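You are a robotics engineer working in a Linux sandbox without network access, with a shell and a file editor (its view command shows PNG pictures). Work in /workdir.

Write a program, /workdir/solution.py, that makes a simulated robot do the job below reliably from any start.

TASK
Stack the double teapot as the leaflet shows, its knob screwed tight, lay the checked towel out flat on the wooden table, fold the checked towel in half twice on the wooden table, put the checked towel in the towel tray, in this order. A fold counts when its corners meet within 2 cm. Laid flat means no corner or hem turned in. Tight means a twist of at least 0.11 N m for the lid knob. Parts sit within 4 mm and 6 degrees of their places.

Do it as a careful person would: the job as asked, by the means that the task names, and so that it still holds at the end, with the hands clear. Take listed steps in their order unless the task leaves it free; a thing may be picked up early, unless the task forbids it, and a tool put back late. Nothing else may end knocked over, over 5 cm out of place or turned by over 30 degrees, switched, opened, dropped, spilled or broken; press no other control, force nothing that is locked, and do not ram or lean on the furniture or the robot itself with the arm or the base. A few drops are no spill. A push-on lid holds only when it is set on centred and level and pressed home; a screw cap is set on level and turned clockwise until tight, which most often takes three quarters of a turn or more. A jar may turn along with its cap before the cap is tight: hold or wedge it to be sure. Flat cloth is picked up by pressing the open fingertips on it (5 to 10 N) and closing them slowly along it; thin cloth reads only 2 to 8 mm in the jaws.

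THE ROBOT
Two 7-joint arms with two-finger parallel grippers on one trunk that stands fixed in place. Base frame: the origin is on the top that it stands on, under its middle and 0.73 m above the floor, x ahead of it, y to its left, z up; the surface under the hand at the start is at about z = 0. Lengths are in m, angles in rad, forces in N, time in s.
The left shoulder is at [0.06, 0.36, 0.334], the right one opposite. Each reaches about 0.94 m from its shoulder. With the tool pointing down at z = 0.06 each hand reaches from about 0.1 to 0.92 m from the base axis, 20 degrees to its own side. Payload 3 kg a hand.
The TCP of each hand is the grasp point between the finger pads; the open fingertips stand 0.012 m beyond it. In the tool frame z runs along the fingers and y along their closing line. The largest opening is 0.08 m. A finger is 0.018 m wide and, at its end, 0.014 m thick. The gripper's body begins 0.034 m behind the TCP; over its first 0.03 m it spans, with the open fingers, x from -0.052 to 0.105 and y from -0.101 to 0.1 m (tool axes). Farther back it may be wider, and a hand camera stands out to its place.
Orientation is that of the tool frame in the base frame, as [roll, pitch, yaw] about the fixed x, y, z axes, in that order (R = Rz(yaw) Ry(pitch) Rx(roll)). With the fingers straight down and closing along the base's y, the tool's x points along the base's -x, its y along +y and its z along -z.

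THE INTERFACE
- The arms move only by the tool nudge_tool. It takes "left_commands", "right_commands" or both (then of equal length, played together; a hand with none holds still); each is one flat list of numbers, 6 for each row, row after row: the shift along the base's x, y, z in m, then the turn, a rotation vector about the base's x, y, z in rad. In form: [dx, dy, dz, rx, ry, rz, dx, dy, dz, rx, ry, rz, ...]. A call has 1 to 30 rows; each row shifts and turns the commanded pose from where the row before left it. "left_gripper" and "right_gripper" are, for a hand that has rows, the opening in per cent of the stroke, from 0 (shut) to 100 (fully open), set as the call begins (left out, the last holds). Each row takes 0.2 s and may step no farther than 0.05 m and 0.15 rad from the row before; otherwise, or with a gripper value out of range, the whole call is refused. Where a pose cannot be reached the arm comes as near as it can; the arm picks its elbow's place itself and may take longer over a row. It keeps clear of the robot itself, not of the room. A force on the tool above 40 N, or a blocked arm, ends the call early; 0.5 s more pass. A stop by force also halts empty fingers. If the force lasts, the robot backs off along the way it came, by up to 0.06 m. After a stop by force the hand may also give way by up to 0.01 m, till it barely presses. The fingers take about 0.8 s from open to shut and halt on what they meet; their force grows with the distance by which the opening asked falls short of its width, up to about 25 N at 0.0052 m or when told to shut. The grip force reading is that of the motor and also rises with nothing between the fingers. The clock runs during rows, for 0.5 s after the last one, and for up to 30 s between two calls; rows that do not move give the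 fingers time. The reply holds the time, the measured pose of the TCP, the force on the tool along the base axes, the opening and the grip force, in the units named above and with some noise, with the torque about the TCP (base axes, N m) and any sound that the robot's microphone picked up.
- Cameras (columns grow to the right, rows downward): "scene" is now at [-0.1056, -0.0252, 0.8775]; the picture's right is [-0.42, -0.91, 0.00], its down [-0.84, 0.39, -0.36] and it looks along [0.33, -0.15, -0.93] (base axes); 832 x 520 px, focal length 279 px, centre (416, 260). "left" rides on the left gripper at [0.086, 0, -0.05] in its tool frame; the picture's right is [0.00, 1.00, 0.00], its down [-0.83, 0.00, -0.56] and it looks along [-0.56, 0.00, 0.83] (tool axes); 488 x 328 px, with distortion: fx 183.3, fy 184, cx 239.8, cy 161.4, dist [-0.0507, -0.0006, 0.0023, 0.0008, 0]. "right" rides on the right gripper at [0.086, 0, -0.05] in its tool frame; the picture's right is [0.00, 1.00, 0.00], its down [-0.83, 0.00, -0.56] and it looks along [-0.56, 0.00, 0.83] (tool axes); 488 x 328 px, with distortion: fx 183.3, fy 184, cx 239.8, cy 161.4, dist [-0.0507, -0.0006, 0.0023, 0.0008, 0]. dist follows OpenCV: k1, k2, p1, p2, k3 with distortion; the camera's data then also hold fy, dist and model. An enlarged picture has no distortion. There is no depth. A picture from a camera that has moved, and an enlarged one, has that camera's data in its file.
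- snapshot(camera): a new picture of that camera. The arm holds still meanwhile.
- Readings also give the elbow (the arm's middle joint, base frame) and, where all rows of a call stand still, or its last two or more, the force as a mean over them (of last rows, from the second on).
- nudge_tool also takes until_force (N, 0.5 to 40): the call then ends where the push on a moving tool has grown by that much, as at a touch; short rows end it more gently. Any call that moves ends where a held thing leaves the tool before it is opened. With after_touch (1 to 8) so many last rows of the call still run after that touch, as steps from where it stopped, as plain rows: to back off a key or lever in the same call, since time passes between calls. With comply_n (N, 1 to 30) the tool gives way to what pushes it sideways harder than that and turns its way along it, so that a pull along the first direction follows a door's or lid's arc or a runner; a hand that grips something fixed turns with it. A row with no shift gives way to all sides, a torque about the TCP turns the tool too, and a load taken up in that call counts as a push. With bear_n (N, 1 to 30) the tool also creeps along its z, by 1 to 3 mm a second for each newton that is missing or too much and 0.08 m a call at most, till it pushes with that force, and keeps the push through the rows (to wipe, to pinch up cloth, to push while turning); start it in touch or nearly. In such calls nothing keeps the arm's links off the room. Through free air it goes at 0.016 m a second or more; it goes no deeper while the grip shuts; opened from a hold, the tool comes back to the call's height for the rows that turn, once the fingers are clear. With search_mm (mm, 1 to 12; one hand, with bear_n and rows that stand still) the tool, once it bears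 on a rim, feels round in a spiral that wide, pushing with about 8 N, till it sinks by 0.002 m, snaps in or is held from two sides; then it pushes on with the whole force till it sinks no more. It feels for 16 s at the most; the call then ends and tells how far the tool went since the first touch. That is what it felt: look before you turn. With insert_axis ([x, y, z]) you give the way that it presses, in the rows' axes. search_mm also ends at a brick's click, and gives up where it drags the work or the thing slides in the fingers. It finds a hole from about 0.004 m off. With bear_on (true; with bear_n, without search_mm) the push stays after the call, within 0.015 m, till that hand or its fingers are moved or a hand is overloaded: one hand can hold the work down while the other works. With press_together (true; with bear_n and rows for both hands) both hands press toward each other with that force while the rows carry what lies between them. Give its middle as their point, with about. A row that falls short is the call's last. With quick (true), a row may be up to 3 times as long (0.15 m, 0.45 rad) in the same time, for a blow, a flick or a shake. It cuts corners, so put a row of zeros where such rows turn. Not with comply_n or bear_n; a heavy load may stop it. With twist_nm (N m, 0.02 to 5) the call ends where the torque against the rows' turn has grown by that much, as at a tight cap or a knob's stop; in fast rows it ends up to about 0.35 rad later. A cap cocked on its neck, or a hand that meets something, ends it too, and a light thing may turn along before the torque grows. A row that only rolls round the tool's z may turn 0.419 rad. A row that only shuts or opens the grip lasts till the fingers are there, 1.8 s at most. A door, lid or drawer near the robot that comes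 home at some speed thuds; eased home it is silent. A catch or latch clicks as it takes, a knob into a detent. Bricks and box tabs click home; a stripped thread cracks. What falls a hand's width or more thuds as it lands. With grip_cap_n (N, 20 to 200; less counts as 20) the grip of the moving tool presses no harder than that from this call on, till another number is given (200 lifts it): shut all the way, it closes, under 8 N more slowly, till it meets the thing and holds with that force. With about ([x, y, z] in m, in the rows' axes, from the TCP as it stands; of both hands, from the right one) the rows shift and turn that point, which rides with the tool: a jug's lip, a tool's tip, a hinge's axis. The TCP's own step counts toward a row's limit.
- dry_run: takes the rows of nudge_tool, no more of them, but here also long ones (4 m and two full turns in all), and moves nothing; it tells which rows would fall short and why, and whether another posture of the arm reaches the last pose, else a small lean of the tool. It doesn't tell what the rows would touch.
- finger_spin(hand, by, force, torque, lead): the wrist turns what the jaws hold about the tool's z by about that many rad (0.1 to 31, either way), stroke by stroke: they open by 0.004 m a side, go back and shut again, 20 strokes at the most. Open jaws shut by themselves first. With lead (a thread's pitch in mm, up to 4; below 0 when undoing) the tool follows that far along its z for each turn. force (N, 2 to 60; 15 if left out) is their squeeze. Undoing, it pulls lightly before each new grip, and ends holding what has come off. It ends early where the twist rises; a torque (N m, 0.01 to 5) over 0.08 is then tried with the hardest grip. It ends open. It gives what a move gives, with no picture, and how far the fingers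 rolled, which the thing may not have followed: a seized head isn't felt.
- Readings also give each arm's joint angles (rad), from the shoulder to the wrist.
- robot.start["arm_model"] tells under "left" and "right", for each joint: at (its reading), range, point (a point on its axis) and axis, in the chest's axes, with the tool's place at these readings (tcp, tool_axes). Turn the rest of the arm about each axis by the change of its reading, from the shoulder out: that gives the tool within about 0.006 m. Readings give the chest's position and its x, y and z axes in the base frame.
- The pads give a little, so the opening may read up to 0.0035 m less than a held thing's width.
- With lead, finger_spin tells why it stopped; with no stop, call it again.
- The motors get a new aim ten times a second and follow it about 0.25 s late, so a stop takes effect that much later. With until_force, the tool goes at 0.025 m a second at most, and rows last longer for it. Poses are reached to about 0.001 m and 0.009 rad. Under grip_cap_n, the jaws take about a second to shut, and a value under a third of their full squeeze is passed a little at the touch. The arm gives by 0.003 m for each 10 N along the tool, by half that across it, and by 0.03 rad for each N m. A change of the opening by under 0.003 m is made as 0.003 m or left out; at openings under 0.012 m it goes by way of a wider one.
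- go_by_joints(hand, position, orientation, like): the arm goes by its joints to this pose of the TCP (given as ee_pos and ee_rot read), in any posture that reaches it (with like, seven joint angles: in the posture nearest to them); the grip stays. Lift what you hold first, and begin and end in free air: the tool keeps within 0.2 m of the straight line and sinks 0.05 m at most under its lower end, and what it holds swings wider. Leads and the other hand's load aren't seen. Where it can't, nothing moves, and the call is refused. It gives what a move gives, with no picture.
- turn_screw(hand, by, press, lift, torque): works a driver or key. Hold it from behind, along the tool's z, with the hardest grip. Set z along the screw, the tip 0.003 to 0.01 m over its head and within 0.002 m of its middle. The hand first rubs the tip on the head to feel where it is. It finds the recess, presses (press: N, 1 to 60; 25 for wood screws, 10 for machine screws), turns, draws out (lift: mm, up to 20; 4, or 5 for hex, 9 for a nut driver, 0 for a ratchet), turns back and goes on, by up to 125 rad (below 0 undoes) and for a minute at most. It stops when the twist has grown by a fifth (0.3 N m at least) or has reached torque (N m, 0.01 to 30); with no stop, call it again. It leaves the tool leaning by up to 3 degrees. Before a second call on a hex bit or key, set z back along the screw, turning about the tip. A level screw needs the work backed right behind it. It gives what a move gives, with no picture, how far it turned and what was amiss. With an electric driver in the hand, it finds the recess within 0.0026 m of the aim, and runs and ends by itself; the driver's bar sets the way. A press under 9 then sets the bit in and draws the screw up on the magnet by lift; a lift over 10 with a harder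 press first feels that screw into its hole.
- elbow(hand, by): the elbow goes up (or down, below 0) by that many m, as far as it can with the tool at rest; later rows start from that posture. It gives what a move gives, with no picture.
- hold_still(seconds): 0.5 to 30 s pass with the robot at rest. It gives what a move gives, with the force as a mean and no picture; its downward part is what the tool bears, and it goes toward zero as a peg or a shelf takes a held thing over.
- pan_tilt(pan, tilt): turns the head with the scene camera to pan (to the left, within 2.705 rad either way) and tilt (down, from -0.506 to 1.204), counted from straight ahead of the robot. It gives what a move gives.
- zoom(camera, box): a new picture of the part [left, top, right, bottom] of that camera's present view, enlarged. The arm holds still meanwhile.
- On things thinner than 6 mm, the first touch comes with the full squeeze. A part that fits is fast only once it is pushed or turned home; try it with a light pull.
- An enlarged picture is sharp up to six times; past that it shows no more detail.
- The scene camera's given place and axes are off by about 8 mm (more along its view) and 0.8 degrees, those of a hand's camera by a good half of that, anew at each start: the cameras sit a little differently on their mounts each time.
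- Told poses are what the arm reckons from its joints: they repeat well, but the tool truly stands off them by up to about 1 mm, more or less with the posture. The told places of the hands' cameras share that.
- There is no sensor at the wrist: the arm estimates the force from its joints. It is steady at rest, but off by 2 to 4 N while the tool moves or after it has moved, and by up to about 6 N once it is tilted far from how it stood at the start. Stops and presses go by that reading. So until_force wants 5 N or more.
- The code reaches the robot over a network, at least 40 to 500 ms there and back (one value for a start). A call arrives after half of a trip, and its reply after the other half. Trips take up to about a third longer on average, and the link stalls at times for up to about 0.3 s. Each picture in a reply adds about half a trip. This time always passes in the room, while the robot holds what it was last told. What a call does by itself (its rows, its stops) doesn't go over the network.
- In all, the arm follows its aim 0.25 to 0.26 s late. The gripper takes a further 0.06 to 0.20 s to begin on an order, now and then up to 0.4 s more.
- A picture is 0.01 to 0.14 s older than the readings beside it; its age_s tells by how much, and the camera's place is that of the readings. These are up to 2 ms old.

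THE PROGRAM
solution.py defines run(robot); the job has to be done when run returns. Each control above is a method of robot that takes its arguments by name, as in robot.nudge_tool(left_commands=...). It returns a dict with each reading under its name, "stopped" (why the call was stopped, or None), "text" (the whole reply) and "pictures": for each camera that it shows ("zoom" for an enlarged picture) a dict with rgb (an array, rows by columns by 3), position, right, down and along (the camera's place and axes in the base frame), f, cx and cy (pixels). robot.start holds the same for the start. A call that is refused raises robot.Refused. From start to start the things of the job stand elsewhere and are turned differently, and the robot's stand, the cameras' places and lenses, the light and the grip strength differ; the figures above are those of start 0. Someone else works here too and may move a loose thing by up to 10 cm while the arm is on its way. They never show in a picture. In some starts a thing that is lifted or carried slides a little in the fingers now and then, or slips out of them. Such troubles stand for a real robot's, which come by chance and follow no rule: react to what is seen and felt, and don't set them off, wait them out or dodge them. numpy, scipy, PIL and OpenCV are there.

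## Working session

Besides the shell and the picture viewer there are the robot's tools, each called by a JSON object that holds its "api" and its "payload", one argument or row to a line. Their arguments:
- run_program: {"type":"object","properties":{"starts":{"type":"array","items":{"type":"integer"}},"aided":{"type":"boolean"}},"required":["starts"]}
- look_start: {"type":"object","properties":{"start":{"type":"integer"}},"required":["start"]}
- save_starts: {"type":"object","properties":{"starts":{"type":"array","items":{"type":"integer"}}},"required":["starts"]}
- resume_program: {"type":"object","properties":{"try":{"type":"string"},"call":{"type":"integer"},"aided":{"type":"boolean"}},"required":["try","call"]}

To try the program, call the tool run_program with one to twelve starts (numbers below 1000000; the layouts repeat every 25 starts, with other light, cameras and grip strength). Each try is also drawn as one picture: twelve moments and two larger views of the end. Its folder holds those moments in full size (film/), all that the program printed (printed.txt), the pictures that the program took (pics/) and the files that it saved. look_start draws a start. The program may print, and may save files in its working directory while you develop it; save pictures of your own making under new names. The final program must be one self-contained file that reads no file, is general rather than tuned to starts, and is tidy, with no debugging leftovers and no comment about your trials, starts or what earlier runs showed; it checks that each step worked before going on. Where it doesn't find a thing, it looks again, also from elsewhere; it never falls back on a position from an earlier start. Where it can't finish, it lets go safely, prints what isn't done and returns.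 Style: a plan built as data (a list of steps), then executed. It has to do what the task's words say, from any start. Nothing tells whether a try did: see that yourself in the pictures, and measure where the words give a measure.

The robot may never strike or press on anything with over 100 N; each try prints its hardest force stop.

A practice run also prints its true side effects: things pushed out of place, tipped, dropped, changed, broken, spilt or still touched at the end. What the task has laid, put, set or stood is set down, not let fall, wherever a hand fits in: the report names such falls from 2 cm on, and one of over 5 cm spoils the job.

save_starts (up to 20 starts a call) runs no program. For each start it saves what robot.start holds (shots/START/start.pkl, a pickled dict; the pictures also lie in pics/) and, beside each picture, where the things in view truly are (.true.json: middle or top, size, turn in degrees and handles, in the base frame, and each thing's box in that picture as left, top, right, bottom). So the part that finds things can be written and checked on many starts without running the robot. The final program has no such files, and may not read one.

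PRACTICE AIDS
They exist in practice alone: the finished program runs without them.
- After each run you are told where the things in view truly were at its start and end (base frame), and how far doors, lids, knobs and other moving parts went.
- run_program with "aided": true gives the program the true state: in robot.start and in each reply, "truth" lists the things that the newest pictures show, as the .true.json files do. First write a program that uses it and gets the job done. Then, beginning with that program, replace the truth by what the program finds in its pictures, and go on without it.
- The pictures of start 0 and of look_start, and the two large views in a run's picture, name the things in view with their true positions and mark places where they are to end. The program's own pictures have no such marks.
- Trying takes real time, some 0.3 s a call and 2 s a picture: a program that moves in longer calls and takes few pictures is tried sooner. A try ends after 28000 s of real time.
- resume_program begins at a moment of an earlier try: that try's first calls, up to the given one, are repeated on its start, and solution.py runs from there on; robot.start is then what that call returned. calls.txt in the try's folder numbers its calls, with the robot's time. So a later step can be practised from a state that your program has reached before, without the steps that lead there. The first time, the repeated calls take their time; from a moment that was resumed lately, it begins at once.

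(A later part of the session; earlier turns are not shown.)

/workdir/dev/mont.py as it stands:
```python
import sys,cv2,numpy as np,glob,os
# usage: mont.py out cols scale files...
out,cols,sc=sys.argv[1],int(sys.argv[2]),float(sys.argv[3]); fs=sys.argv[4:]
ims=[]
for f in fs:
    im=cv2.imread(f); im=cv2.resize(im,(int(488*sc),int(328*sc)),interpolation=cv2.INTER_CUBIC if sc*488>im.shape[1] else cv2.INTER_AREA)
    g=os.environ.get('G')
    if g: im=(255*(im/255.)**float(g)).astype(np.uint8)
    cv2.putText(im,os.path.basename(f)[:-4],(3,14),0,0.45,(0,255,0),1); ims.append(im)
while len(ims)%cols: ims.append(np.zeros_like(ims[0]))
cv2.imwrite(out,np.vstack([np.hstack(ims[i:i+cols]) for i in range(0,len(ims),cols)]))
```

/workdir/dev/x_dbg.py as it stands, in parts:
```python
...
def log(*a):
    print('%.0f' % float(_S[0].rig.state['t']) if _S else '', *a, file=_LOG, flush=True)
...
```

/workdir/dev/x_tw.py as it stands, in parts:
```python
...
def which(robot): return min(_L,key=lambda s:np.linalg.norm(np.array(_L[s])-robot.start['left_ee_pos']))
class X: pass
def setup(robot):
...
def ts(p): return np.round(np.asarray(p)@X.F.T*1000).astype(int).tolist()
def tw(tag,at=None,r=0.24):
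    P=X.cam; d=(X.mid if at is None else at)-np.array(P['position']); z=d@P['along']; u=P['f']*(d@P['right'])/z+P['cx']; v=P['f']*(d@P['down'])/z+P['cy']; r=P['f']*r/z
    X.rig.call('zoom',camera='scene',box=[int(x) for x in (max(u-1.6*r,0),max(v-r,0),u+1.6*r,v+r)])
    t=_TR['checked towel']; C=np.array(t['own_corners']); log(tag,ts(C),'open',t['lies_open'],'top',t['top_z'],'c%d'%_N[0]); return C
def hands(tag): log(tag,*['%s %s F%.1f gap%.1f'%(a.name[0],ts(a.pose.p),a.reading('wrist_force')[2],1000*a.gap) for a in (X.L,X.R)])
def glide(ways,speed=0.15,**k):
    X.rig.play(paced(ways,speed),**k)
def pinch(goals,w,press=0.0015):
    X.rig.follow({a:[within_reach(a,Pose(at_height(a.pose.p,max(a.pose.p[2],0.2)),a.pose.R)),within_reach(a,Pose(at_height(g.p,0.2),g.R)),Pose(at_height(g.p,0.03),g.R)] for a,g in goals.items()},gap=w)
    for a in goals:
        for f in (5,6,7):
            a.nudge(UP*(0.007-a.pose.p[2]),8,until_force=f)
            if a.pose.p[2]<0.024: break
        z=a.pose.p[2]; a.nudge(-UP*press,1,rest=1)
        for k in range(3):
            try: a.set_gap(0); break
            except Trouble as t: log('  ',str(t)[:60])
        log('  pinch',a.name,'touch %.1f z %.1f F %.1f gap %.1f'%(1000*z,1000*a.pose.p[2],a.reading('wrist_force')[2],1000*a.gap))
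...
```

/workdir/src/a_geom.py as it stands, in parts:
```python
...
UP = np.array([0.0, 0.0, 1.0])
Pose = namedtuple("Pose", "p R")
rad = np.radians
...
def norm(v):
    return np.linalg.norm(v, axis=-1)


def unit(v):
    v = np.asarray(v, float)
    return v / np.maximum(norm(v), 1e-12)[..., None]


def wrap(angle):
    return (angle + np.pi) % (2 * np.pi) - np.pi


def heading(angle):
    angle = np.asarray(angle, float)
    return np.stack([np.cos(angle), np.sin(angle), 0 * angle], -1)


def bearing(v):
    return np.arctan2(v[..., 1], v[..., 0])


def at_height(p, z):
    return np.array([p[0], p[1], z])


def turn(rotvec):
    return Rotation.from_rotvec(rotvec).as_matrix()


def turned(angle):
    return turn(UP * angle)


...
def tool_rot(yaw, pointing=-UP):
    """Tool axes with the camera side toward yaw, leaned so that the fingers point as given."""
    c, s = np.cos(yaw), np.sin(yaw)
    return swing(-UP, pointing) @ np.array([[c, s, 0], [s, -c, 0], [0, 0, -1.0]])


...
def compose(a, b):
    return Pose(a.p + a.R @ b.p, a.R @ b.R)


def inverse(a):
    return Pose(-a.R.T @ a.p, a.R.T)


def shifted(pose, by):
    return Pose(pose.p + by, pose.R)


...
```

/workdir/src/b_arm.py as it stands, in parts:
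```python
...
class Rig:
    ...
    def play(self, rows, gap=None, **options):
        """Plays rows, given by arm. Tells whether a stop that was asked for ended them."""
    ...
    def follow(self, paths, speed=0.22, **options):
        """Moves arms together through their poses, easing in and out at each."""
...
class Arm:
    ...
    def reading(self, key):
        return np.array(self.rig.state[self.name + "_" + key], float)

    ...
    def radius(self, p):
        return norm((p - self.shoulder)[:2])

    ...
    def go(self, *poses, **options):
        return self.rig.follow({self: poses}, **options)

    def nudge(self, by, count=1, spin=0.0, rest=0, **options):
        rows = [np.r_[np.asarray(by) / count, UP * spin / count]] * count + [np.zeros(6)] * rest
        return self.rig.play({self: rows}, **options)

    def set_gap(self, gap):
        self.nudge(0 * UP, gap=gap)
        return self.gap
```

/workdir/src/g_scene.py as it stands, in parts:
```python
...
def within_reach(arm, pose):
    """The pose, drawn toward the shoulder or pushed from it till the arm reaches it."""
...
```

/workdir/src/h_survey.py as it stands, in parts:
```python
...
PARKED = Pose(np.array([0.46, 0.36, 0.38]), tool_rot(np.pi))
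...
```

{"api": "run_program", "payload": {
  "starts": [1,7,12,20],
  "aided": true
}}

```text
start 1: the program ran to its end; ended at 73 s after 37 calls; force stops 1, the hardest at 40 N; side effects: none; picture: runs/031_start1/film.png
truly, at the start (base frame, m): enamel kettle middle [0.594, -0.351, 0.06], turned 45.0 degrees; enamel teapot middle [0.713, -0.506, 0.05], turned -25.0 degrees; tea strainer middle [0.798, -0.398, 0.038], turned -105.0 degrees; teapot lid middle [0.673, -0.174, 0.03], turned -22.0 degrees; knob collar middle [0.882, -0.442, 0.004], turned 75.0 degrees; lid knob middle [0.779, -0.221, 0.01], turned 25.0 degrees; checked towel middle [0.381, -0.181, 0.01], its own corners [[0.566, -0.15, 0.001], [0.346, 0.016, 0.001], [0.379, -0.189, 0.013], [0.4, -0.386, 0.002]], 60% lying open; wooden table top [0.301, -0.286, 0.0], turned 135.0 degrees; towel tray top [0.246, 0.097, 0.004], turned 139.0 degrees; teapot leaflet middle [0.485, -0.632, 0.133], turned 126.0 degrees; drying board middle [0.658, -0.375, 0.005], turned 135.0 degrees
truly, at the end (base frame, m): enamel kettle middle [0.595, -0.351, 0.06], turned 45.0 degrees; enamel teapot middle [0.713, -0.506, 0.05], turned -25.0 degrees; tea strainer middle [0.798, -0.398, 0.038], turned -105.0 degrees; teapot lid middle [0.673, -0.174, 0.03], turned -22.0 degrees; knob collar middle [0.882, -0.442, 0.004], turned 75.0 degrees; lid knob middle [0.779, -0.221, 0.01], turned 25.0 degrees; checked towel middle [0.43, -0.188, 0.004], its own corners [[0.291, -0.129, 0.014], [0.277, -0.13, 0.001], [0.489, -0.326, 0.001], [0.517, -0.298, 0.007]], 46% lying open; wooden table top [0.301, -0.286, 0.0], turned 135.0 degrees; towel tray top [0.246, 0.097, 0.004], turned 139.0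 degrees; teapot leaflet middle [0.485, -0.632, 0.133], turned 126.0 degrees

start 7: the program crashed; ended at 27 s after 12 calls; force stops 0; side effects: check towel is still touched; picture: runs/031_start7/film.png
truly, at the start (base frame, m): enamel kettle middle [0.559, -0.315, 0.06], turned 45.0 degrees; enamel teapot middle [0.687, -0.496, 0.048], turned -45.0 degrees; tea strainer middle [0.789, -0.452, 0.028], turned -60.0 degrees; teapot lid middle [0.733, -0.237, 0.03], turned 41.0 degrees; knob collar middle [0.534, -0.108, 0.004], turned -45.0 degrees; lid knob middle [0.559, -0.172, 0.01], turned 62.0 degrees; checked towel middle [0.38, -0.057, 0.01], its own corners [[0.567, -0.04, 0.001], [0.365, 0.138, 0.014], [0.378, -0.066, 0.013], [0.383, -0.262, 0.002]], 60% lying open; wooden table top [0.265, -0.251, 0.0], turned 135.0 degrees; towel tray top [0.191, 0.112, 0.004], turned 135.0 degrees; teapot leaflet middle [0.475, -0.657, 0.133], turned 127.0 degrees; drying board middle [0.622, -0.339, 0.005], turned 135.0 degrees
truly, at the end (base frame, m): enamel kettle middle [0.559, -0.315, 0.06], turned 45.0 degrees; enamel teapot middle [0.687, -0.496, 0.048], turned -45.0 degrees; tea strainer middle [0.789, -0.452, 0.028], turned -60.0 degrees; teapot lid middle [0.733, -0.237, 0.03], turned 41.0 degrees; knob collar middle [0.534, -0.108, 0.004], turned -45.0 degrees; lid knob middle [0.559, -0.172, 0.01], turned 62.0 degrees; checked towel middle [0.18, -0.166, 0.172], its own corners [[0.15, -0.139, 0.395], [0.114, -0.122, 0.043], [0.268, -0.185, 0.001], [0.158, -0.136, 0.157]], 14% lying open; wooden table top [0.265, -0.251, 0.0], turned 135.0 degrees; towel tray top [0.191, 0.112, 0.004], turned 135.0 degrees
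Traceback (most recent call last):
  File "solution.py", line 1463, in run
    C=lay(C,**V)
  File "solution.py", line 1444, in lay
    bar(lambda u:(m1+u*(m2-m1),u*spin),0.15); bar(lambda u:(m2+u*(m3-m2),spin),0.1); tw('hang',m3-UP*0.2)
                                              ~~~^^^^^^^^^^^^^^^^^^^^^^^^^^^^^^^^^^
  File "solution.py", line 1441, in bar
    glide({arm:(lambda u,sg=sg,p=p:Pose(path(u)[0]+sg*turned(path(u)[1])@half,turned(path(u)[1])@p.R)) for arm,sg,p in ((X.L,-1,a),(X.R,1,b))},speed)
    ~~~~~^^^^^^^^^^^^^^^^^^^^^^^^^^^^^^^^^^^^^^^^^^^^^^^^^^^^^^^^^^^^^^^^^^^^^^^^^^^^^^^^^^^^^^^^^^^^^^^^^^^^^^^^^^^^^^^^^^^^^^^^^^^^^^^^^^^^^^^^^^^^
  File "solution.py", line 1417, in glide
    X.rig.play(paced(ways,speed),**k)
    ~~~~~~~~~~^^^^^^^^^^^^^^^^^^^^^^^
  File "solution.py", line 131, in play
    raise Trouble(stopped)
<run_path>.Trouble: stopped in row 9 (right hand): the arm was blocked (forearm on something outside); the commanded pose is now the measured one

start 12: the program crashed; ended at 27 s after 15 calls; force stops 0; side effects: check towel is still touched; picture: runs/031_start12/film.png
truly, at the start (base frame, m): enamel kettle middle [0.558, -0.316, 0.06], turned 45.0 degrees; enamel teapot middle [0.698, -0.502, 0.046], turned -126.0 degrees; tea strainer middle [0.82, -0.277, 0.032], turned 147.0 degrees; teapot lid middle [0.857, -0.382, 0.02], turned -89.0 degrees; knob collar middle [0.572, -0.047, 0.004], turned 131.0 degrees; lid knob middle [0.718, -0.18, 0.01], turned -179.0 degrees; checked towel middle [0.315, -0.086, 0.01], its own corners [[0.502, -0.074, 0.001], [0.3, 0.113, 0.001], [0.312, -0.094, 0.013], [0.313, -0.292, 0.002]], 59% lying open; wooden table top [0.265, -0.251, 0.0], turned 135.0 degrees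; towel tray top [0.144, 0.168, 0.004], turned 121.0 degrees; drying board middle [0.622, -0.339, 0.005], turned 135.0 degrees; teapot leaflet middle [0.463, -0.617, 0.133], turned 135.0 degrees
truly, at the end (base frame, m): enamel kettle middle [0.558, -0.316, 0.06], turned 45.0 degrees; enamel teapot middle [0.698, -0.502, 0.046], turned -126.0 degrees; tea strainer middle [0.82, -0.277, 0.032], turned 147.0 degrees; teapot lid middle [0.857, -0.382, 0.02], turned -89.0 degrees; knob collar middle [0.572, -0.047, 0.004], turned 131.0 degrees; lid knob middle [0.718, -0.18, 0.01], turned -179.0 degrees; checked towel middle [0.283, -0.132, 0.027], its own corners [[0.377, -0.077, 0.12], [0.329, 0.078, 0.007], [0.288, -0.153, 0.009], [0.218, -0.297, 0.097]], 50% lying open; wooden table top [0.265, -0.251, 0.0], turned 135.0 degrees; towel tray top [0.144, 0.168, 0.004], turned 121.0 degrees; towel tray middle [0.144, 0.168, 0.015], turned 121.0 degrees; drying board middle [0.622, -0.339, 0.005], turned 135.0 degrees; teapot leaflet middle [0.463, -0.617, 0.133], turned 135.0 degrees
Traceback (most recent call last):
  File "solution.py", line 1463, in run
    C=lay(C,**V)
  File "solution.py", line 1447, in lay
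    bar(lambda u:(m4+u*(m5-m4),spin),speed); bar(lambda u:(m5+u*(m6-m5),spin),0.05); hands('laid'); tw('laid')
    ~~~^^^^^^^^^^^^^^^^^^^^^^^^^^^^^^^^^^^^
  File "solution.py", line 1441, in bar
    glide({arm:(lambda u,sg=sg,p=p:Pose(path(u)[0]+sg*turned(path(u)[1])@half,turned(path(u)[1])@p.R)) for arm,sg,p in ((X.L,-1,a),(X.R,1,b))},speed)
    ~~~~~^^^^^^^^^^^^^^^^^^^^^^^^^^^^^^^^^^^^^^^^^^^^^^^^^^^^^^^^^^^^^^^^^^^^^^^^^^^^^^^^^^^^^^^^^^^^^^^^^^^^^^^^^^^^^^^^^^^^^^^^^^^^^^^^^^^^^^^^^^^^
  File "solution.py", line 1417, in glide
    X.rig.play(paced(ways,speed),**k)
    ~~~~~~~~~~^^^^^^^^^^^^^^^^^^^^^^^
  File "solution.py", line 131, in play
    raise Trouble(stopped)
<run_path>.Trouble: stopped in row 2 (right hand): the arm was blocked (arm near the robot's body); the commanded pose is now the measured one

start 20: the program crashed; ended at 30 s after 16 calls; force stops 2, the hardest at 40 N; side effects: check towel is still touched; picture: runs/031_start20/film.png
truly, at the start (base frame, m): enamel kettle middle [0.558, -0.316, 0.06], turned 45.0 degrees; enamel teapot middle [0.643, -0.446, 0.05], turned 45.0 degrees; tea strainer middle [0.657, -0.111, 0.032], turned -81.0 degrees; teapot lid middle [0.716, -0.271, 0.03], turned 135.0 degrees; knob collar middle [0.87, -0.397, 0.004], turned -78.0 degrees; lid knob middle [0.828, -0.282, 0.01], turned -8.0 degrees; checked towel middle [0.353, -0.118, 0.01], its own corners [[0.54, -0.094, 0.001], [0.33, 0.08, 0.001], [0.351, -0.127, 0.013], [0.363, -0.323, 0.002]], 60% lying open; wooden table top [0.265, -0.251, 0.0], turned 135.0 degrees; towel tray top [0.134, 0.15, 0.004], turned 136.0 degrees; drying board middle [0.622, -0.339, 0.005], turned 135.0 degrees; teapot leaflet middle [0.472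, -0.639, 0.133], turned 145.0 degrees
truly, at the end (base frame, m): enamel kettle middle [0.56, -0.315, 0.06], turned 44.0 degrees; enamel teapot middle [0.643, -0.446, 0.05], turned 45.0 degrees; tea strainer middle [0.657, -0.111, 0.032], turned -81.0 degrees; teapot lid middle [0.716, -0.271, 0.03], turned 135.0 degrees; knob collar middle [0.87, -0.397, 0.004], turned -78.0 degrees; lid knob middle [0.828, -0.282, 0.01], turned -8.0 degrees; checked towel middle [0.274, -0.138, 0.021], its own corners [[0.247, -0.124, 0.049], [0.262, 0.058, 0.001], [0.292, -0.152, 0.038], [0.379, -0.166, 0.002]], 29% lying open; towel tray top [0.134, 0.15, 0.004], turned 136.0 degrees; drying board middle [0.622, -0.339, 0.005], turned 135.0 degrees; teapot leaflet middle [0.472, -0.639, 0.133], turned 145.0 degrees; towel tray middle [0.134, 0.15, 0.015], turned 136.0 degrees
Traceback (most recent call last):
  File "solution.py", line 1463, in run
    C=lay(C,**V)
  File "solution.py", line 1447, in lay
    bar(lambda u:(m4+u*(m5-m4),spin),speed); bar(lambda u:(m5+u*(m6-m5),spin),0.05); hands('laid'); tw('laid')
    ~~~^^^^^^^^^^^^^^^^^^^^^^^^^^^^^^^^^^^^
  File "solution.py", line 1441, in bar
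    glide({arm:(lambda u,sg=sg,p=p:Pose(path(u)[0]+sg*turned(path(u)[1])@half,turned(path(u)[1])@p.R)) for arm,sg,p in ((X.L,-1,a),(X.R,1,b))},speed)
    ~~~~~^^^^^^^^^^^^^^^^^^^^^^^^^^^^^^^^^^^^^^^^^^^^^^^^^^^^^^^^^^^^^^^^^^^^^^^^^^^^^^^^^^^^^^^^^^^^^^^^^^^^^^^^^^^^^^^^^^^^^^^^^^^^^^^^^^^^^^^^^^^^
  File "solution.py", line 1417, in glide
    X.rig.play(paced(ways,speed),**k)
    ~~~~~~~~~~^^^^^^^^^^^^^^^^^^^^^^^
  File "solution.py", line 131, in play
    raise Trouble(stopped)
<run_path>.Trouble: stopped in row 6 (right hand): the force on the tool passed its limit at 40 N (the readings are from after the stop); the commanded pose is now the measured one
```

```bash
cd /workdir && for s in 1 7 12 20; do echo "-- $s"; cut -c1-220 runs/031_start$s/log.txt; done; G=0.7 python dev/mont.py pics/m0.png 4 0.8 runs/031_start1/pics/*zoom.png runs/031_start7/film/*1[12]*.png runs/031_start12/pics/*zoom.png  runs/031_start20/pics/*zoom.png; ls runs/031_start7/film
```

```text
-- 1
0 start [[506, 294, 1], [233, 256, 1], [402, 134, 13], [556, 10, 2]] open 0.6 top 0.034 c2
11   pinch left touch 14.1 z 14.2 F 6.7 gap 2.4
17    call 9 stopped in row 1 (right hand): the force on the tool passed its limit at 40 N (the readings are from after the stop); the commanded pose is now the me [] [0.3926, -0.3635, 0.0147] [-0.1, 1.4, 4.4]
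17    stopped in row 1 (right hand): the force on the tool passed 
17   pinch right touch 14.9 z 14.9 F 3.0 gap 2.8
21 lifted l [374, 256, 315] F-0.2 gap2.4 r [416, 0, 314] F1.1 gap2.8
26    call 13 None ['left hand out of reach, approached as far as the arm can: row 7 (row 7: the arm would meet the other arm; short by 0.012 m and 0.0 rad)'] [0.367, -0.3819, 0.4051] [-1.1, -0.2, 2.6]
26 hang [[251, 6, 392], [267, -18, 47], [547, -23, 46], [536, -3, 376]] open 0.12 top 0.405 c14
34 laid l [274, 399, 26] F1.4 gap2.1 r [529, 380, 24] F3.0 gap2.8
34 laid [[252, 396, 11], [266, 38, 1], [556, 35, 1], [535, 394, 1]] open 0.93 top 0.024 c18
42 flat [[250, 417, 6], [266, 38, 1], [555, 35, 1], [534, 422, 1]] open 0.97 top 0.015 c22
42 sides [283, 379, 289, 388]
52   pinch left touch 14.0 z 14.0 F 5.7 gap 2.4
56   pinch right touch 15.1 z 15.2 F 6.4 gap 2.4
58 pulled l [266, 458, 30] F0.4 gap2.4 r [516, 464, 28] F0.3 gap2.4
58 pulled [[249, 458, 16], [288, 100, 1], [578, 119, 1], [525, 479, -2]] open 0.94 top 0.03 c31
65 over l [308, 111, 23] F1.2 gap2.4 r [557, 128, 25] F5.0 gap2.4
65 over [[291, 110, 10], [288, 104, 1], [573, 115, 1], [567, 147, 4]] open 0.44 top 0.029 c33
73 folded [[297, 115, 14], [288, 104, 1], [576, 115, 1], [576, 155, 7]] open 0.46 top 0.029 c37
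73 ERR [[9, 11, 13], [0, 40, 6]]
-- 7
0 start [[429, 373, 1], [161, 356, 14], [314, 221, 13], [456, 86, 2]] open 0.6 top 0.034 c2
11   pinch left touch 14.1 z 14.1 F 5.9 gap 2.3
17   pinch right touch 13.4 z 13.0 F 17.2 gap 0.0
20 lifted l [299, 345, 314] F1.1 gap2.3 r [323, 90, 311] F1.4 gap0.0
26    call 12 stopped in row 9 (right hand): the arm was blocked (forearm on something outside); the commanded pose is now the measured one [] [0.3378, -0.3311, 0.4054] [-0.5, 1.7, 1.0]
-- 12
0 start [[407, 303, 1], [132, 292, 1], [287, 154, 13], [428, 15, 2]] open 0.59 top 0.033 c2
13   pinch left touch 14.1 z 14.0 F 3.9 gap 2.5
17   pinch right touch 13.8 z 13.7 F 5.7 gap 2.5
22    call 10 None ['right hand out of reach, approached as far as the arm can: row 7 (row 7: joint 5, 6 at its end (1 is at the shoulder); short by 0.027 m and 0.0 rad)'] [0.2722, -0.2355, 0.1645] [2.7, 1.0, 0.1]
22 lifted l [329, 282, 191] F-0.2 gap2.5 r [359, 26, 164] F0.1 gap2.5
22    call 11 None ['right hand out of reach, approached as far as the arm can: row 1 (row 1: joint 5, 6 at its end (1 is at the shoulder); short by 0.008 m and 0.035 rad)'] [0.2742, -0.2389, 0.1654] [2.1, 1.5, -0.5]
24    call 12 None ["right hand out of reach, approached as far as the arm can: row 6 (row 6: the arm would meet the robot's body; short by 0.018 m and 0.0 rad)"] [0.2184, -0.2942, 0.1493] [2.1, 1.1, -0.6]
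24 hang [[321, 197, 163], [178, 287, 7], [312, 94, 9], [364, -69, 136]] open 0.47 top 0.179 c13
26    call 14 None ["right hand out of reach, approached as far as the arm can: row 3 (row 3: the arm would meet the robot's body; short by 0.006 m and 0.0 rad)"] [0.224, -0.2893, 0.1168] [1.5, 0.4, 1.1]
27    call 15 stopped in row 2 (right hand): the arm was blocked (arm near the robot's body); the commanded pose is now the measured one [] [0.2276, -0.2844, 0.1103] [0.2, 1.4, 1.2]
-- 20
0 start [[448, 315, 1], [177, 290, 1], [338, 158, 13], [485, 28, 2]] open 0.6 top 0.034 c2
14   pinch left touch 13.5 z 13.3 F 4.0 gap 4.4
19    call 9 stopped in row 1 (right hand): the force on the tool passed its limit at 40 N (the readings are from after the stop); the commanded pose is now the me [] [0.3489, -0.2922, 0.0139] [-0.7, 0.1, 9.2]
19    stopped in row 1 (right hand): the force on the tool passed 
20   pinch right touch 14.0 z 14.3 F 1.3 gap 0.0
21    call 11 None ['right hand out of reach, approached as far as the arm can: row 3 (row 3: joint 4 at its end (1 is at the shoulder); short by 0.026 m and 0.0 rad)'] [0.3353, -0.2816, 0.0583] [1.3, 0.2, -0.5]
21 lifted l [394, 294, 82] F-1.1 gap2.4 r [436, 38, 58] F-0.5 gap0.0
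26    call 13 None ['left hand out of reach, approached as far as the arm can: row 7 (row 7: the arm would meet the other arm; short by 0.018 m and 0.0 rad)'] [0.3778, -0.3918, 0.1496] [0.0, 0.1, -0.9]
26 hang [[261, 19, 151], [139, 209, 1], [322, 107, 54], [380, 148, 3]] open 0.28 top 0.177 c14
30    call 16 stopped in row 6 (right hand): the force on the tool passed its limit at 40 N (the readings are from after the stop); the commanded pose is now the me [] [0.4294, -0.3398, 0.0497] [0.4, -0.2, -0.9]
00_0s.png
01_0s.png
02_0s.png
03_6s.png
04_6s.png
05_14s.png
06_14s.png
07_20s.png
08_20s.png
09_27s.png
10_27s.png
11_27s.png
```

View /workdir/pics/m0.png

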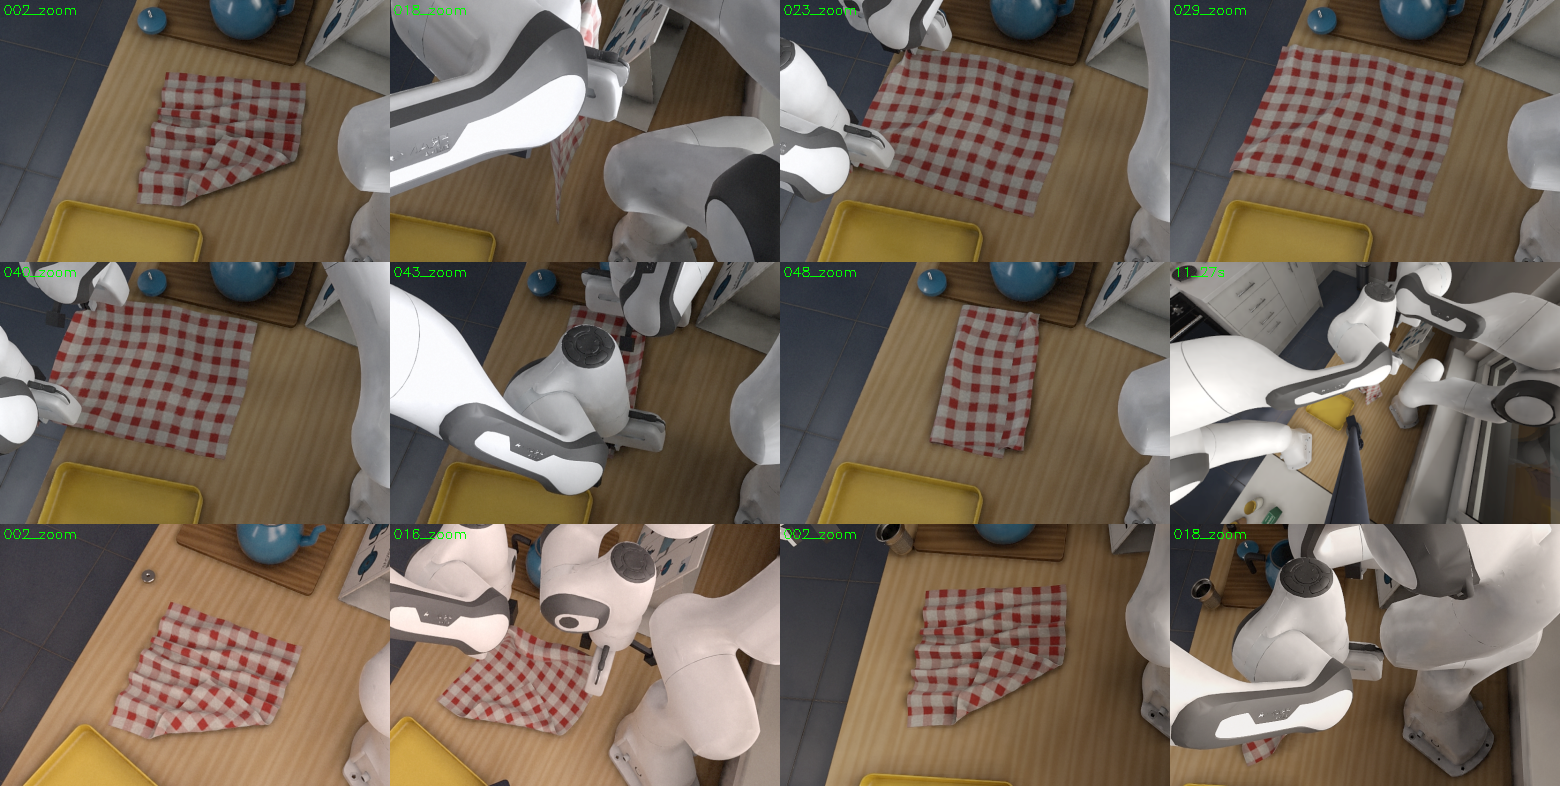

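View /workdir/runs/031_start12/film.png

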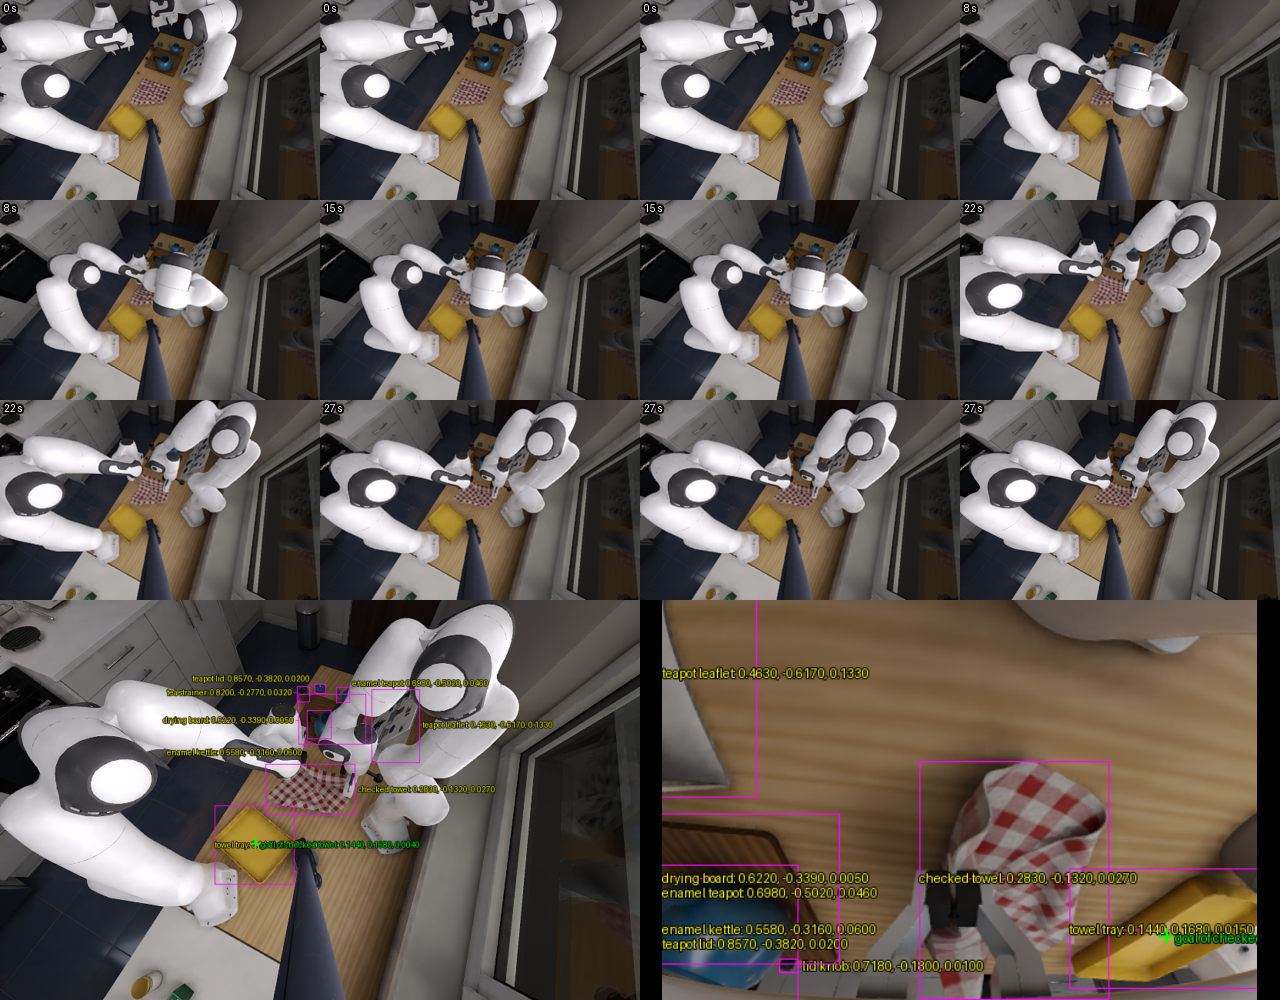

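```bash
cd /workdir
python - <<'E'
s=open('dev/x_tw.py').read()
s=s[:s.index('def pinch(')]+'''
def hover(goals,w):
    X.rig.follow({a:[within_reach(a,Pose(at_height(a.pose.p,max(a.pose.p[2],0.2)),a.pose.R)),within_reach(a,Pose(at_height(g.p,0.2),g.R)),Pose(at_height(g.p,0.04),g.R)] for a,g in goals.items()},gap=w)
def nip(a,w,press=0.0015,cap=200,steps=1,top=0.024):
    for t in range(3):
        for f in (5,6,7):
            a.nudge(UP*(0.007-a.pose.p[2]),int((a.pose.p[2]-0.007)/0.003)+1,until_force=f)
            if a.pose.p[2]<top: break
        z=a.pose.p[2]; a.nudge(-UP*press,1,rest=1); F=a.reading('wrist_force')[2]
        for g in np.linspace(w,0,steps+1)[1:]:
          for k in range(3):
            try: a.nudge(0*UP,gap=g,grip_cap_n=cap); break
            except Trouble as t: log('  SPIKE at gap %.1f'%(1000*a.gap))
        g=a.gap; F2=a.reading('wrist_force')[2]; a.nudge(UP*0.012,2)
        log('  pinch',a.name,'touch %.1f F %.1f -> %.1f gap %.1f -> %.1f'%(1000*z,F,F2,1000*g,1000*a.gap))
        if a.gap>0.0012: return
        a.set_gap(w)
def drop(arms,w):
    X.rig.play({a:[np.zeros(6)]*2 for a in arms},gap=w)
    X.rig.follow({a:[within_reach(a,shifted(a.pose,UP*0.07))] for a in arms},speed=0.1)
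def away():
    X.rig.follow({X.L:[within_reach(X.L,Pose(at_height(X.L.pose.p,0.3),X.L.pose.R)),PARKED],X.R:[within_reach(X.R,Pose(at_height(X.R.pose.p,0.3),X.R.pose.R)),Pose(X.R.shoulder+0.5*heading(X.f-0.7)+UP*0.1,tool_rot(X.f-0.7+rad(160)))]})
def flat(v): return unit(at_height(v,0))
class Bar:
    """the hands as one rigid body; x from left to right (or given), y = way of the drape"""
    def __init__(s,arms,x=None,slack=0.0):
        s.arms=arms; m=np.mean([a.pose.p for a in arms],0); s.at=np.r_[m,bearing(arms[1].pose.p-arms[0].pose.p if x is None else x),0]
        inv=inverse(s.pose(s.at)); s.loc={a:compose(inv,a.pose) for a in arms}
        if len(arms)==2: s.loc={a:Pose(l.p*[1-slack/2/abs(l.p[0]),1,0],l.R) for a,l in s.loc.items()}
    def pose(s,v): return Pose(v[:3],turned(v[3])@turn([-v[4],0,0]))
    def to(s,p,yaw=None,lean=0,speed=0.15):
        a=s.at; b=np.r_[p,a[3]+(0 if yaw is None else wrap(yaw-a[3])),rad(lean)]
        def way(arm):
            off=arm.pose.p-compose(s.pose(a),s.loc[arm]).p
            return lambda u:shifted(compose(s.pose(a+u*(b-a)),s.loc[arm]),(1-u)*off)
        glide({arm:way(arm) for arm in s.arms},speed); s.at=b
        X.es=min(getattr(X,'es',9),X.R.reading('elbow')@X.S-X.R.shoulder@X.S)
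def drape(bar,end,y,length,drag=0.015,lean=(0,0),speed=0.12,zend=0.02):
    """end: where the TCP ends; y: direction"""
    yaw=bearing(y)-np.pi/2; end=at_height(end,0)
    bar.to(end-y*(length+drag+0.0)+UP*(length+0.02),yaw,lean[0],0.12); tw('hang',bar.at[:3]-UP*length/2)
    bar.to(end-y*(drag+0.015)+UP*0.035,yaw,lean[1],speed); bar.to(end+UP*zend,yaw,lean[1],0.05); hands('laid')
def lay(C,w=0.044,d=0.018,e_in=0.016,slack=0.002,**k):
    e=flat(C[3]-C[0]); n=np.cross(e,UP)       # e left->right, n into the towel
    hover({X.L:Pose(C[0]+e*e_in+n*d,tool_rot(bearing(-e)))},w); nip(X.L,w,**k)
    pull=max(0.31-X.R.radius(C[3]-e*e_in+n*d),0)
    if pull>0:
        X.L.go(shifted(X.L.pose,-e*pull*1.15),speed=0.08); C=tw('pulled'); e=flat(C[3]-X.L.pose.p); n=np.cross(e,UP)
    hover({X.R:Pose(C[3]-e*e_in+n*d,tool_rot(bearing(e)))},w); nip(X.R,w,**k)
    bar=Bar([X.L,X.R],slack=slack); t=X.mid@X.T
    p=X.T*t+X.S*max(X.R.shoulder@X.S+0.52,bar.at[:3]@X.S)
    bar.to(p+UP*0.41); hands('lifted'); bar.to(p+UP*0.41,bearing(X.T),10)
    drape(bar,X.T*t+X.S*(X.edge-0.04),X.S,0.36,lean=(35,10)); log('elbow back',X.es)
    drop([X.L,X.R],w); away(); C=tw('flat'); log('sides',[int(1000*norm(C[i]-C[i-1])) for i in range(4)]); return C
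def fold1(C,w=0.05,e_in=0.014,way=1,bias=0.0,**k):
    a,b=(C[0]+C[1])/2,(C[2]+C[3])/2; e=flat(b-a); n=np.cross(UP,e)
    hover({X.L:Pose(a+e*e_in+n*bias,tool_rot(bearing(-e))),X.R:Pose(b-e*e_in+n*bias,tool_rot(bearing(-e)))},w); nip(X.L,w,**k); nip(X.R,w,**k)
    bar=Bar([X.L,X.R],x=e*way,slack=0.0); bar.to(at_height(bar.at[:3],0.22),speed=0.1); tw('up',bar.at[:3]-UP*0.1)
    t=X.mid@X.T
    drape(bar,X.T*t+X.S*(X.edge-(0.04 if way>0 else 0.21)),X.S*way,0.195,lean=(10,10),speed=0.08)
    drop([X.L,X.R],w); away(); C=tw('fold1',r=0.2); log('ERR1',[ts(C[i]-C[j]) for i,j in ((0,1),(3,2))]); return C
def spread(C): return int(1000*max(norm((a-b)[:2]) for a in C for b in C))
def fold2(C,w=0.05,way=1,frm=0.1,arm=None,**k):
    a,b=(C[0]+C[1])/2,(C[2]+C[3])/2; e=flat(b-a); n=np.cross(UP,e)*way
    hover({X.R:Pose((a+b)/2+n*frm,tool_rot(bearing(-np.cross(UP,e))))},w); nip(X.R,w,top=0.03,**k)
    bar=Bar([X.R],x=np.cross(e,UP)*-1); bar.to(at_height(bar.at[:3],0.18),speed=0.08); tw('up',bar.at[:3]-UP*0.1)
    drape(bar,bar.at[:3]-e*0.07,-e,0.14,lean=(10,10),speed=0.06,zend=0.025)
    drop([X.R],w); away(); C=tw('fold2',r=0.17); log('ERR2',spread(C)); return C
'''
open('dev/x_tw.py','w').write(s)
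E
cat > dev/x_e.py <<'E'
def run(robot):
    setup(robot); s=which(robot); C=tw('start')
    K={1:dict(),9:dict(cap=22),12:dict(press=0.0007),24:dict(steps=3)}[s]
    C=lay(C,**K)
    C=fold1(C,**K)
    C=fold2(C,w={1:0.05,9:0.07,12:0.07,24:0.05}[s],frm={1:0.1,9:0.1,12:0.06,24:0.06}[s],**K)
E
./mk dev/x_dbg.py dev/x_tw.py dev/x_e.py
cat > lg <<'E'
#!/bin/bash
# lg RUN [width]: logs of a run
for d in /workdir/runs/$1_start*; do echo "-- $(basename $d)"; cut -c1-${2:-200} $d/log.txt; done
E
chmod +x lg
```

```text
(no output)
```

{"api": "run_program", "payload": {
  "starts": [1,9,12,24],
  "aided": true
}}

```text
start 1: the program crashed; ended at 25 s after 10 calls; force stops 1, the hardest at 40 N; side effects: check towel is still touched; picture: runs/032_start1/film.png
truly, at the start (base frame, m): enamel kettle middle [0.594, -0.351, 0.06], turned 45.0 degrees; enamel teapot middle [0.713, -0.506, 0.05], turned -25.0 degrees; tea strainer middle [0.798, -0.398, 0.038], turned -105.0 degrees; teapot lid middle [0.673, -0.174, 0.03], turned -22.0 degrees; knob collar middle [0.882, -0.442, 0.004], turned 75.0 degrees; lid knob middle [0.779, -0.221, 0.01], turned 25.0 degrees; checked towel middle [0.381, -0.181, 0.01], its own corners [[0.566, -0.15, 0.001], [0.346, 0.016, 0.001], [0.379, -0.189, 0.013], [0.4, -0.386, 0.002]], 60% lying open; wooden table top [0.301, -0.286, 0.0], turned 135.0 degrees; towel tray top [0.246, 0.097, 0.004], turned 139.0 degrees; teapot leaflet middle [0.485, -0.632, 0.133], turned 126.0 degrees; drying board middle [0.658, -0.375, 0.005], turned 135.0 degrees
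truly, at the end (base frame, m): enamel kettle middle [0.594, -0.351, 0.06], turned 45.0 degrees; enamel teapot middle [0.713, -0.506, 0.05], turned -25.0 degrees; tea strainer middle [0.798, -0.398, 0.038], turned -105.0 degrees; teapot lid middle [0.673, -0.174, 0.03], turned -22.0 degrees; knob collar middle [0.882, -0.442, 0.004], turned 75.0 degrees; lid knob middle [0.779, -0.221, 0.01], turned 25.0 degrees; checked towel middle [0.383, -0.182, 0.009], its own corners [[0.553, -0.136, 0.009], [0.346, 0.016, 0.001], [0.379, -0.189, 0.013], [0.415, -0.39, 0.001]], 61% lying open; wooden table top [0.301, -0.286, 0.0], turned 135.0 degrees; towel tray top [0.246, 0.097, 0.004], turned 139.0 degrees; drying board middle [0.658, -0.375, 0.005], turned 135.0 degrees; teapot leaflet middle [0.485, -0.632, 0.133], turned 126.0 degrees; towel tray middle [0.246, 0.097, 0.015], turned 139.0 degrees
Traceback (most recent call last):
  File "solution.py", line 1489, in run
    C=lay(C,**K)
  File "solution.py", line 1466, in lay
    hover({X.R:Pose(C[3]-e*e_in+n*d,tool_rot(bearing(e)))},w); nip(X.R,w,**k)
                                                               ~~~^^^^^^^^^^^
  File "solution.py", line 1426, in nip
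    z=a.pose.p[2]; a.nudge(-UP*press,1,rest=1); F=a.reading('wrist_force')[2]
                   ~~~~~~~^^^^^^^^^^^^^^^^^^^^
  File "solution.py", line 226, in nudge
    return self.rig.play({self: rows}, **options)
           ~~~~~~~~~~~~~^^^^^^^^^^^^^^^^^^^^^^^^^
  File "solution.py", line 131, in play
    raise Trouble(stopped)
<run_path>.Trouble: stopped in row 2 (right hand): the force on the tool passed its limit at 40 N (the readings are from after the stop); the commanded pose is now the measured one

start 9: the program ran to its end; ended at 129 s after 57 calls; force stops 0; side effects: none; picture: runs/032_start9/film.png
truly, at the start (base frame, m): enamel kettle middle [0.523, -0.28, 0.06], turned 45.0 degrees; enamel teapot middle [0.608, -0.411, 0.05], turned 45.0 degrees; tea strainer middle [0.743, -0.435, 0.028], turned 123.0 degrees; teapot lid middle [0.653, -0.172, 0.03], turned -129.0 degrees; knob collar middle [0.801, -0.359, 0.004], turned 76.0 degrees; lid knob middle [0.719, -0.314, 0.02], turned 67.0 degrees; checked towel middle [0.354, -0.063, 0.01], its own corners [[0.539, -0.028, 0.001], [0.317, 0.134, 0.001], [0.353, -0.07, 0.013], [0.375, -0.267, 0.002]], 59% lying open; wooden table top [0.23, -0.216, 0.0], turned 135.0 degrees; towel tray top [0.164, 0.176, 0.004], turned 123.0 degrees; teapot leaflet middle [0.409, -0.563, 0.133], turned 140.0 degrees; drying board middle [0.587, -0.304, 0.005], turned 135.0 degrees
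truly, at the end (base frame, m): enamel kettle middle [0.53, -0.279, 0.06], turned 45.0 degrees; enamel teapot middle [0.608, -0.411, 0.05], turned 45.0 degrees; tea strainer middle [0.743, -0.435, 0.028], turned 123.0 degrees; teapot lid middle [0.653, -0.172, 0.03], turned -129.0 degrees; knob collar middle [0.801, -0.359, 0.004], turned 76.0 degrees; lid knob middle [0.719, -0.314, 0.02], turned 67.0 degrees; checked towel middle [0.4, -0.006, 0.009], its own corners [[0.353, -0.113, 0.001], [0.362, -0.078, 0.012], [0.419, -0.109, 0.016], [0.389, -0.129, 0.02]], 28% lying open; wooden table top [0.23, -0.216, 0.0], turned 135.0 degrees; towel tray top [0.164, 0.176, 0.004], turned 123.0 degrees; drying board middle [0.587, -0.304, 0.005], turned 135.0 degrees

start 12: the program crashed; ended at 80 s after 41 calls; force stops 1, the hardest at 40 N; side effects: none; picture: runs/032_start12/film.png
truly, at the start (base frame, m): enamel kettle middle [0.558, -0.316, 0.06], turned 45.0 degrees; enamel teapot middle [0.698, -0.502, 0.046], turned -126.0 degrees; tea strainer middle [0.82, -0.277, 0.032], turned 147.0 degrees; teapot lid middle [0.857, -0.382, 0.02], turned -89.0 degrees; knob collar middle [0.572, -0.047, 0.004], turned 131.0 degrees; lid knob middle [0.718, -0.18, 0.01], turned -179.0 degrees; checked towel middle [0.315, -0.086, 0.01], its own corners [[0.502, -0.074, 0.001], [0.3, 0.113, 0.001], [0.312, -0.094, 0.013], [0.313, -0.292, 0.002]], 59% lying open; wooden table top [0.265, -0.251, 0.0], turned 135.0 degrees; towel tray top [0.144, 0.168, 0.004], turned 121.0 degrees; drying board middle [0.622, -0.339, 0.005], turned 135.0 degrees; teapot leaflet middle [0.463, -0.617, 0.133], turned 135.0 degrees
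truly, at the end (base frame, m): enamel kettle middle [0.563, -0.317, 0.06], turned 45.0 degrees; enamel teapot middle [0.698, -0.502, 0.046], turned -126.0 degrees; tea strainer middle [0.82, -0.277, 0.032], turned 147.0 degrees; teapot lid middle [0.857, -0.382, 0.02], turned -89.0 degrees; knob collar middle [0.575, -0.041, 0.004], turned 131.0 degrees; lid knob middle [0.718, -0.18, 0.01], turned -179.0 degrees; checked towel middle [0.274, -0.064, 0.008], its own corners [[0.389, 0.143, 0.013], [0.15, -0.146, 0.013], [0.279, -0.052, 0.001], [0.214, -0.071, 0.006]], 30% lying open; wooden table top [0.265, -0.251, 0.0], turned 135.0 degrees; towel tray top [0.144, 0.168, 0.004], turned 121.0 degrees; towel tray middle [0.144, 0.168, 0.015], turned 121.0 degrees
Traceback (most recent call last):
  File "solution.py", line 1490, in run
    C=fold1(C,**K)
  File "solution.py", line 1474, in fold1
    hover({X.L:Pose(a+e*e_in+n*bias,tool_rot(bearing(-e))),X.R:Pose(b-e*e_in+n*bias,tool_rot(bearing(-e)))},w); nip(X.L,w,**k); nip(X.R,w,**k)
    ~~~~~^^^^^^^^^^^^^^^^^^^^^^^^^^^^^^^^^^^^^^^^^^^^^^^^^^^^^^^^^^^^^^^^^^^^^^^^^^^^^^^^^^^^^^^^^^^^^^^^^^^^^
  File "solution.py", line 1420, in hover
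    X.rig.follow({a:[within_reach(a,Pose(at_height(a.pose.p,max(a.pose.p[2],0.2)),a.pose.R)),within_reach(a,Pose(at_height(g.p,0.2),g.R)),Pose(at_height(g.p,0.04),g.R)] for a,g in goals.items()},gap=w)
    ~~~~~~~~~~~~^^^^^^^^^^^^^^^^^^^^^^^^^^^^^^^^^^^^^^^^^^^^^^^^^^^^^^^^^^^^^^^^^^^^^^^^^^^^^^^^^^^^^^^^^^^^^^^^^^^^^^^^^^^^^^^^^^^^^^^^^^^^^^^^^^^^^^^^^^^^^^^^^^^^^^^^^^^^^^^^^^^^^^^^^^^^^^^^^^^^^^^^^
  File "solution.py", line 143, in follow
    return self.play(rows, **options)
           ~~~~~~~~~^^^^^^^^^^^^^^^^^
  File "solution.py", line 131, in play
    raise Trouble(stopped)
<run_path>.Trouble: stopped in row 12 (right hand): the force on the tool passed its limit at 40 N (the readings are from after the stop); the commanded pose is now the measured one

start 24: the program crashed; ended at 141 s after 80 calls; force stops 1, the hardest at 40 N; side effects: check towel is still touched; picture: runs/032_start24/film.png
truly, at the start (base frame, m): enamel kettle middle [0.372, -0.518, 0.06], turned 0.0 degrees; enamel teapot middle [0.339, -0.67, 0.05], turned 0.0 degrees; tea strainer middle [0.354, -0.771, 0.028], turned 4.0 degrees; teapot lid middle [0.553, -0.766, 0.02], turned -90.0 degrees; knob collar middle [0.473, -0.384, 0.004], turned -20.0 degrees; lid knob middle [0.588, -0.655, 0.01], turned 145.0 degrees; checked towel middle [0.376, -0.235, 0.01], its own corners [[0.526, -0.348, 0.001], [0.495, -0.074, 0.001], [0.37, -0.24, 0.013], [0.24, -0.388, 0.002]], 60% lying open; wooden table top [0.21, -0.265, 0.0], turned 90.0 degrees; towel tray top [0.37, 0.083, 0.004], turned 96.0 degrees; drying board middle [0.4, -0.58, 0.005], turned 90.0 degrees; towel tray middle [0.37, 0.083, 0.015], turned 96.0 degrees; teapot leaflet middle [0.112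, -0.716, 0.133], turned 91.0 degrees
truly, at the end (base frame, m): enamel kettle middle [0.372, -0.518, 0.06], turned 0.0 degrees; teapot lid middle [0.553, -0.766, 0.02], turned -90.0 degrees; knob collar middle [0.473, -0.384, 0.004], turned -20.0 degrees; lid knob middle [0.588, -0.655, 0.01], turned 145.0 degrees; checked towel middle [0.371, -0.149, 0.011], its own corners [[0.561, -0.11, 0.001], [0.361, -0.116, 0.001], [0.172, -0.207, 0.003], [0.35, -0.114, 0.003]], 39% lying open; wooden table top [0.21, -0.265, 0.0], turned 90.0 degrees; towel tray top [0.37, 0.083, 0.004], turned 96.0 degrees; towel tray middle [0.37, 0.083, 0.015], turned 96.0 degrees; drying board middle [0.4, -0.58, 0.005], turned 90.0 degrees
Traceback (most recent call last):
  File "solution.py", line 1490, in run
    C=fold1(C,**K)
  File "solution.py", line 1474, in fold1
    hover({X.L:Pose(a+e*e_in+n*bias,tool_rot(bearing(-e))),X.R:Pose(b-e*e_in+n*bias,tool_rot(bearing(-e)))},w); nip(X.L,w,**k); nip(X.R,w,**k)
                                                                                                                                ~~~^^^^^^^^^^^
  File "solution.py", line 1426, in nip
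    z=a.pose.p[2]; a.nudge(-UP*press,1,rest=1); F=a.reading('wrist_force')[2]
                   ~~~~~~~^^^^^^^^^^^^^^^^^^^^
  File "solution.py", line 226, in nudge
    return self.rig.play({self: rows}, **options)
           ~~~~~~~~~~~~~^^^^^^^^^^^^^^^^^^^^^^^^^
  File "solution.py", line 131, in play
    raise Trouble(stopped)
<run_path>.Trouble: stopped in row 2 (right hand): the force on the tool passed its limit at 40 N (the readings are from after the stop); the commanded pose is now the measured one
```

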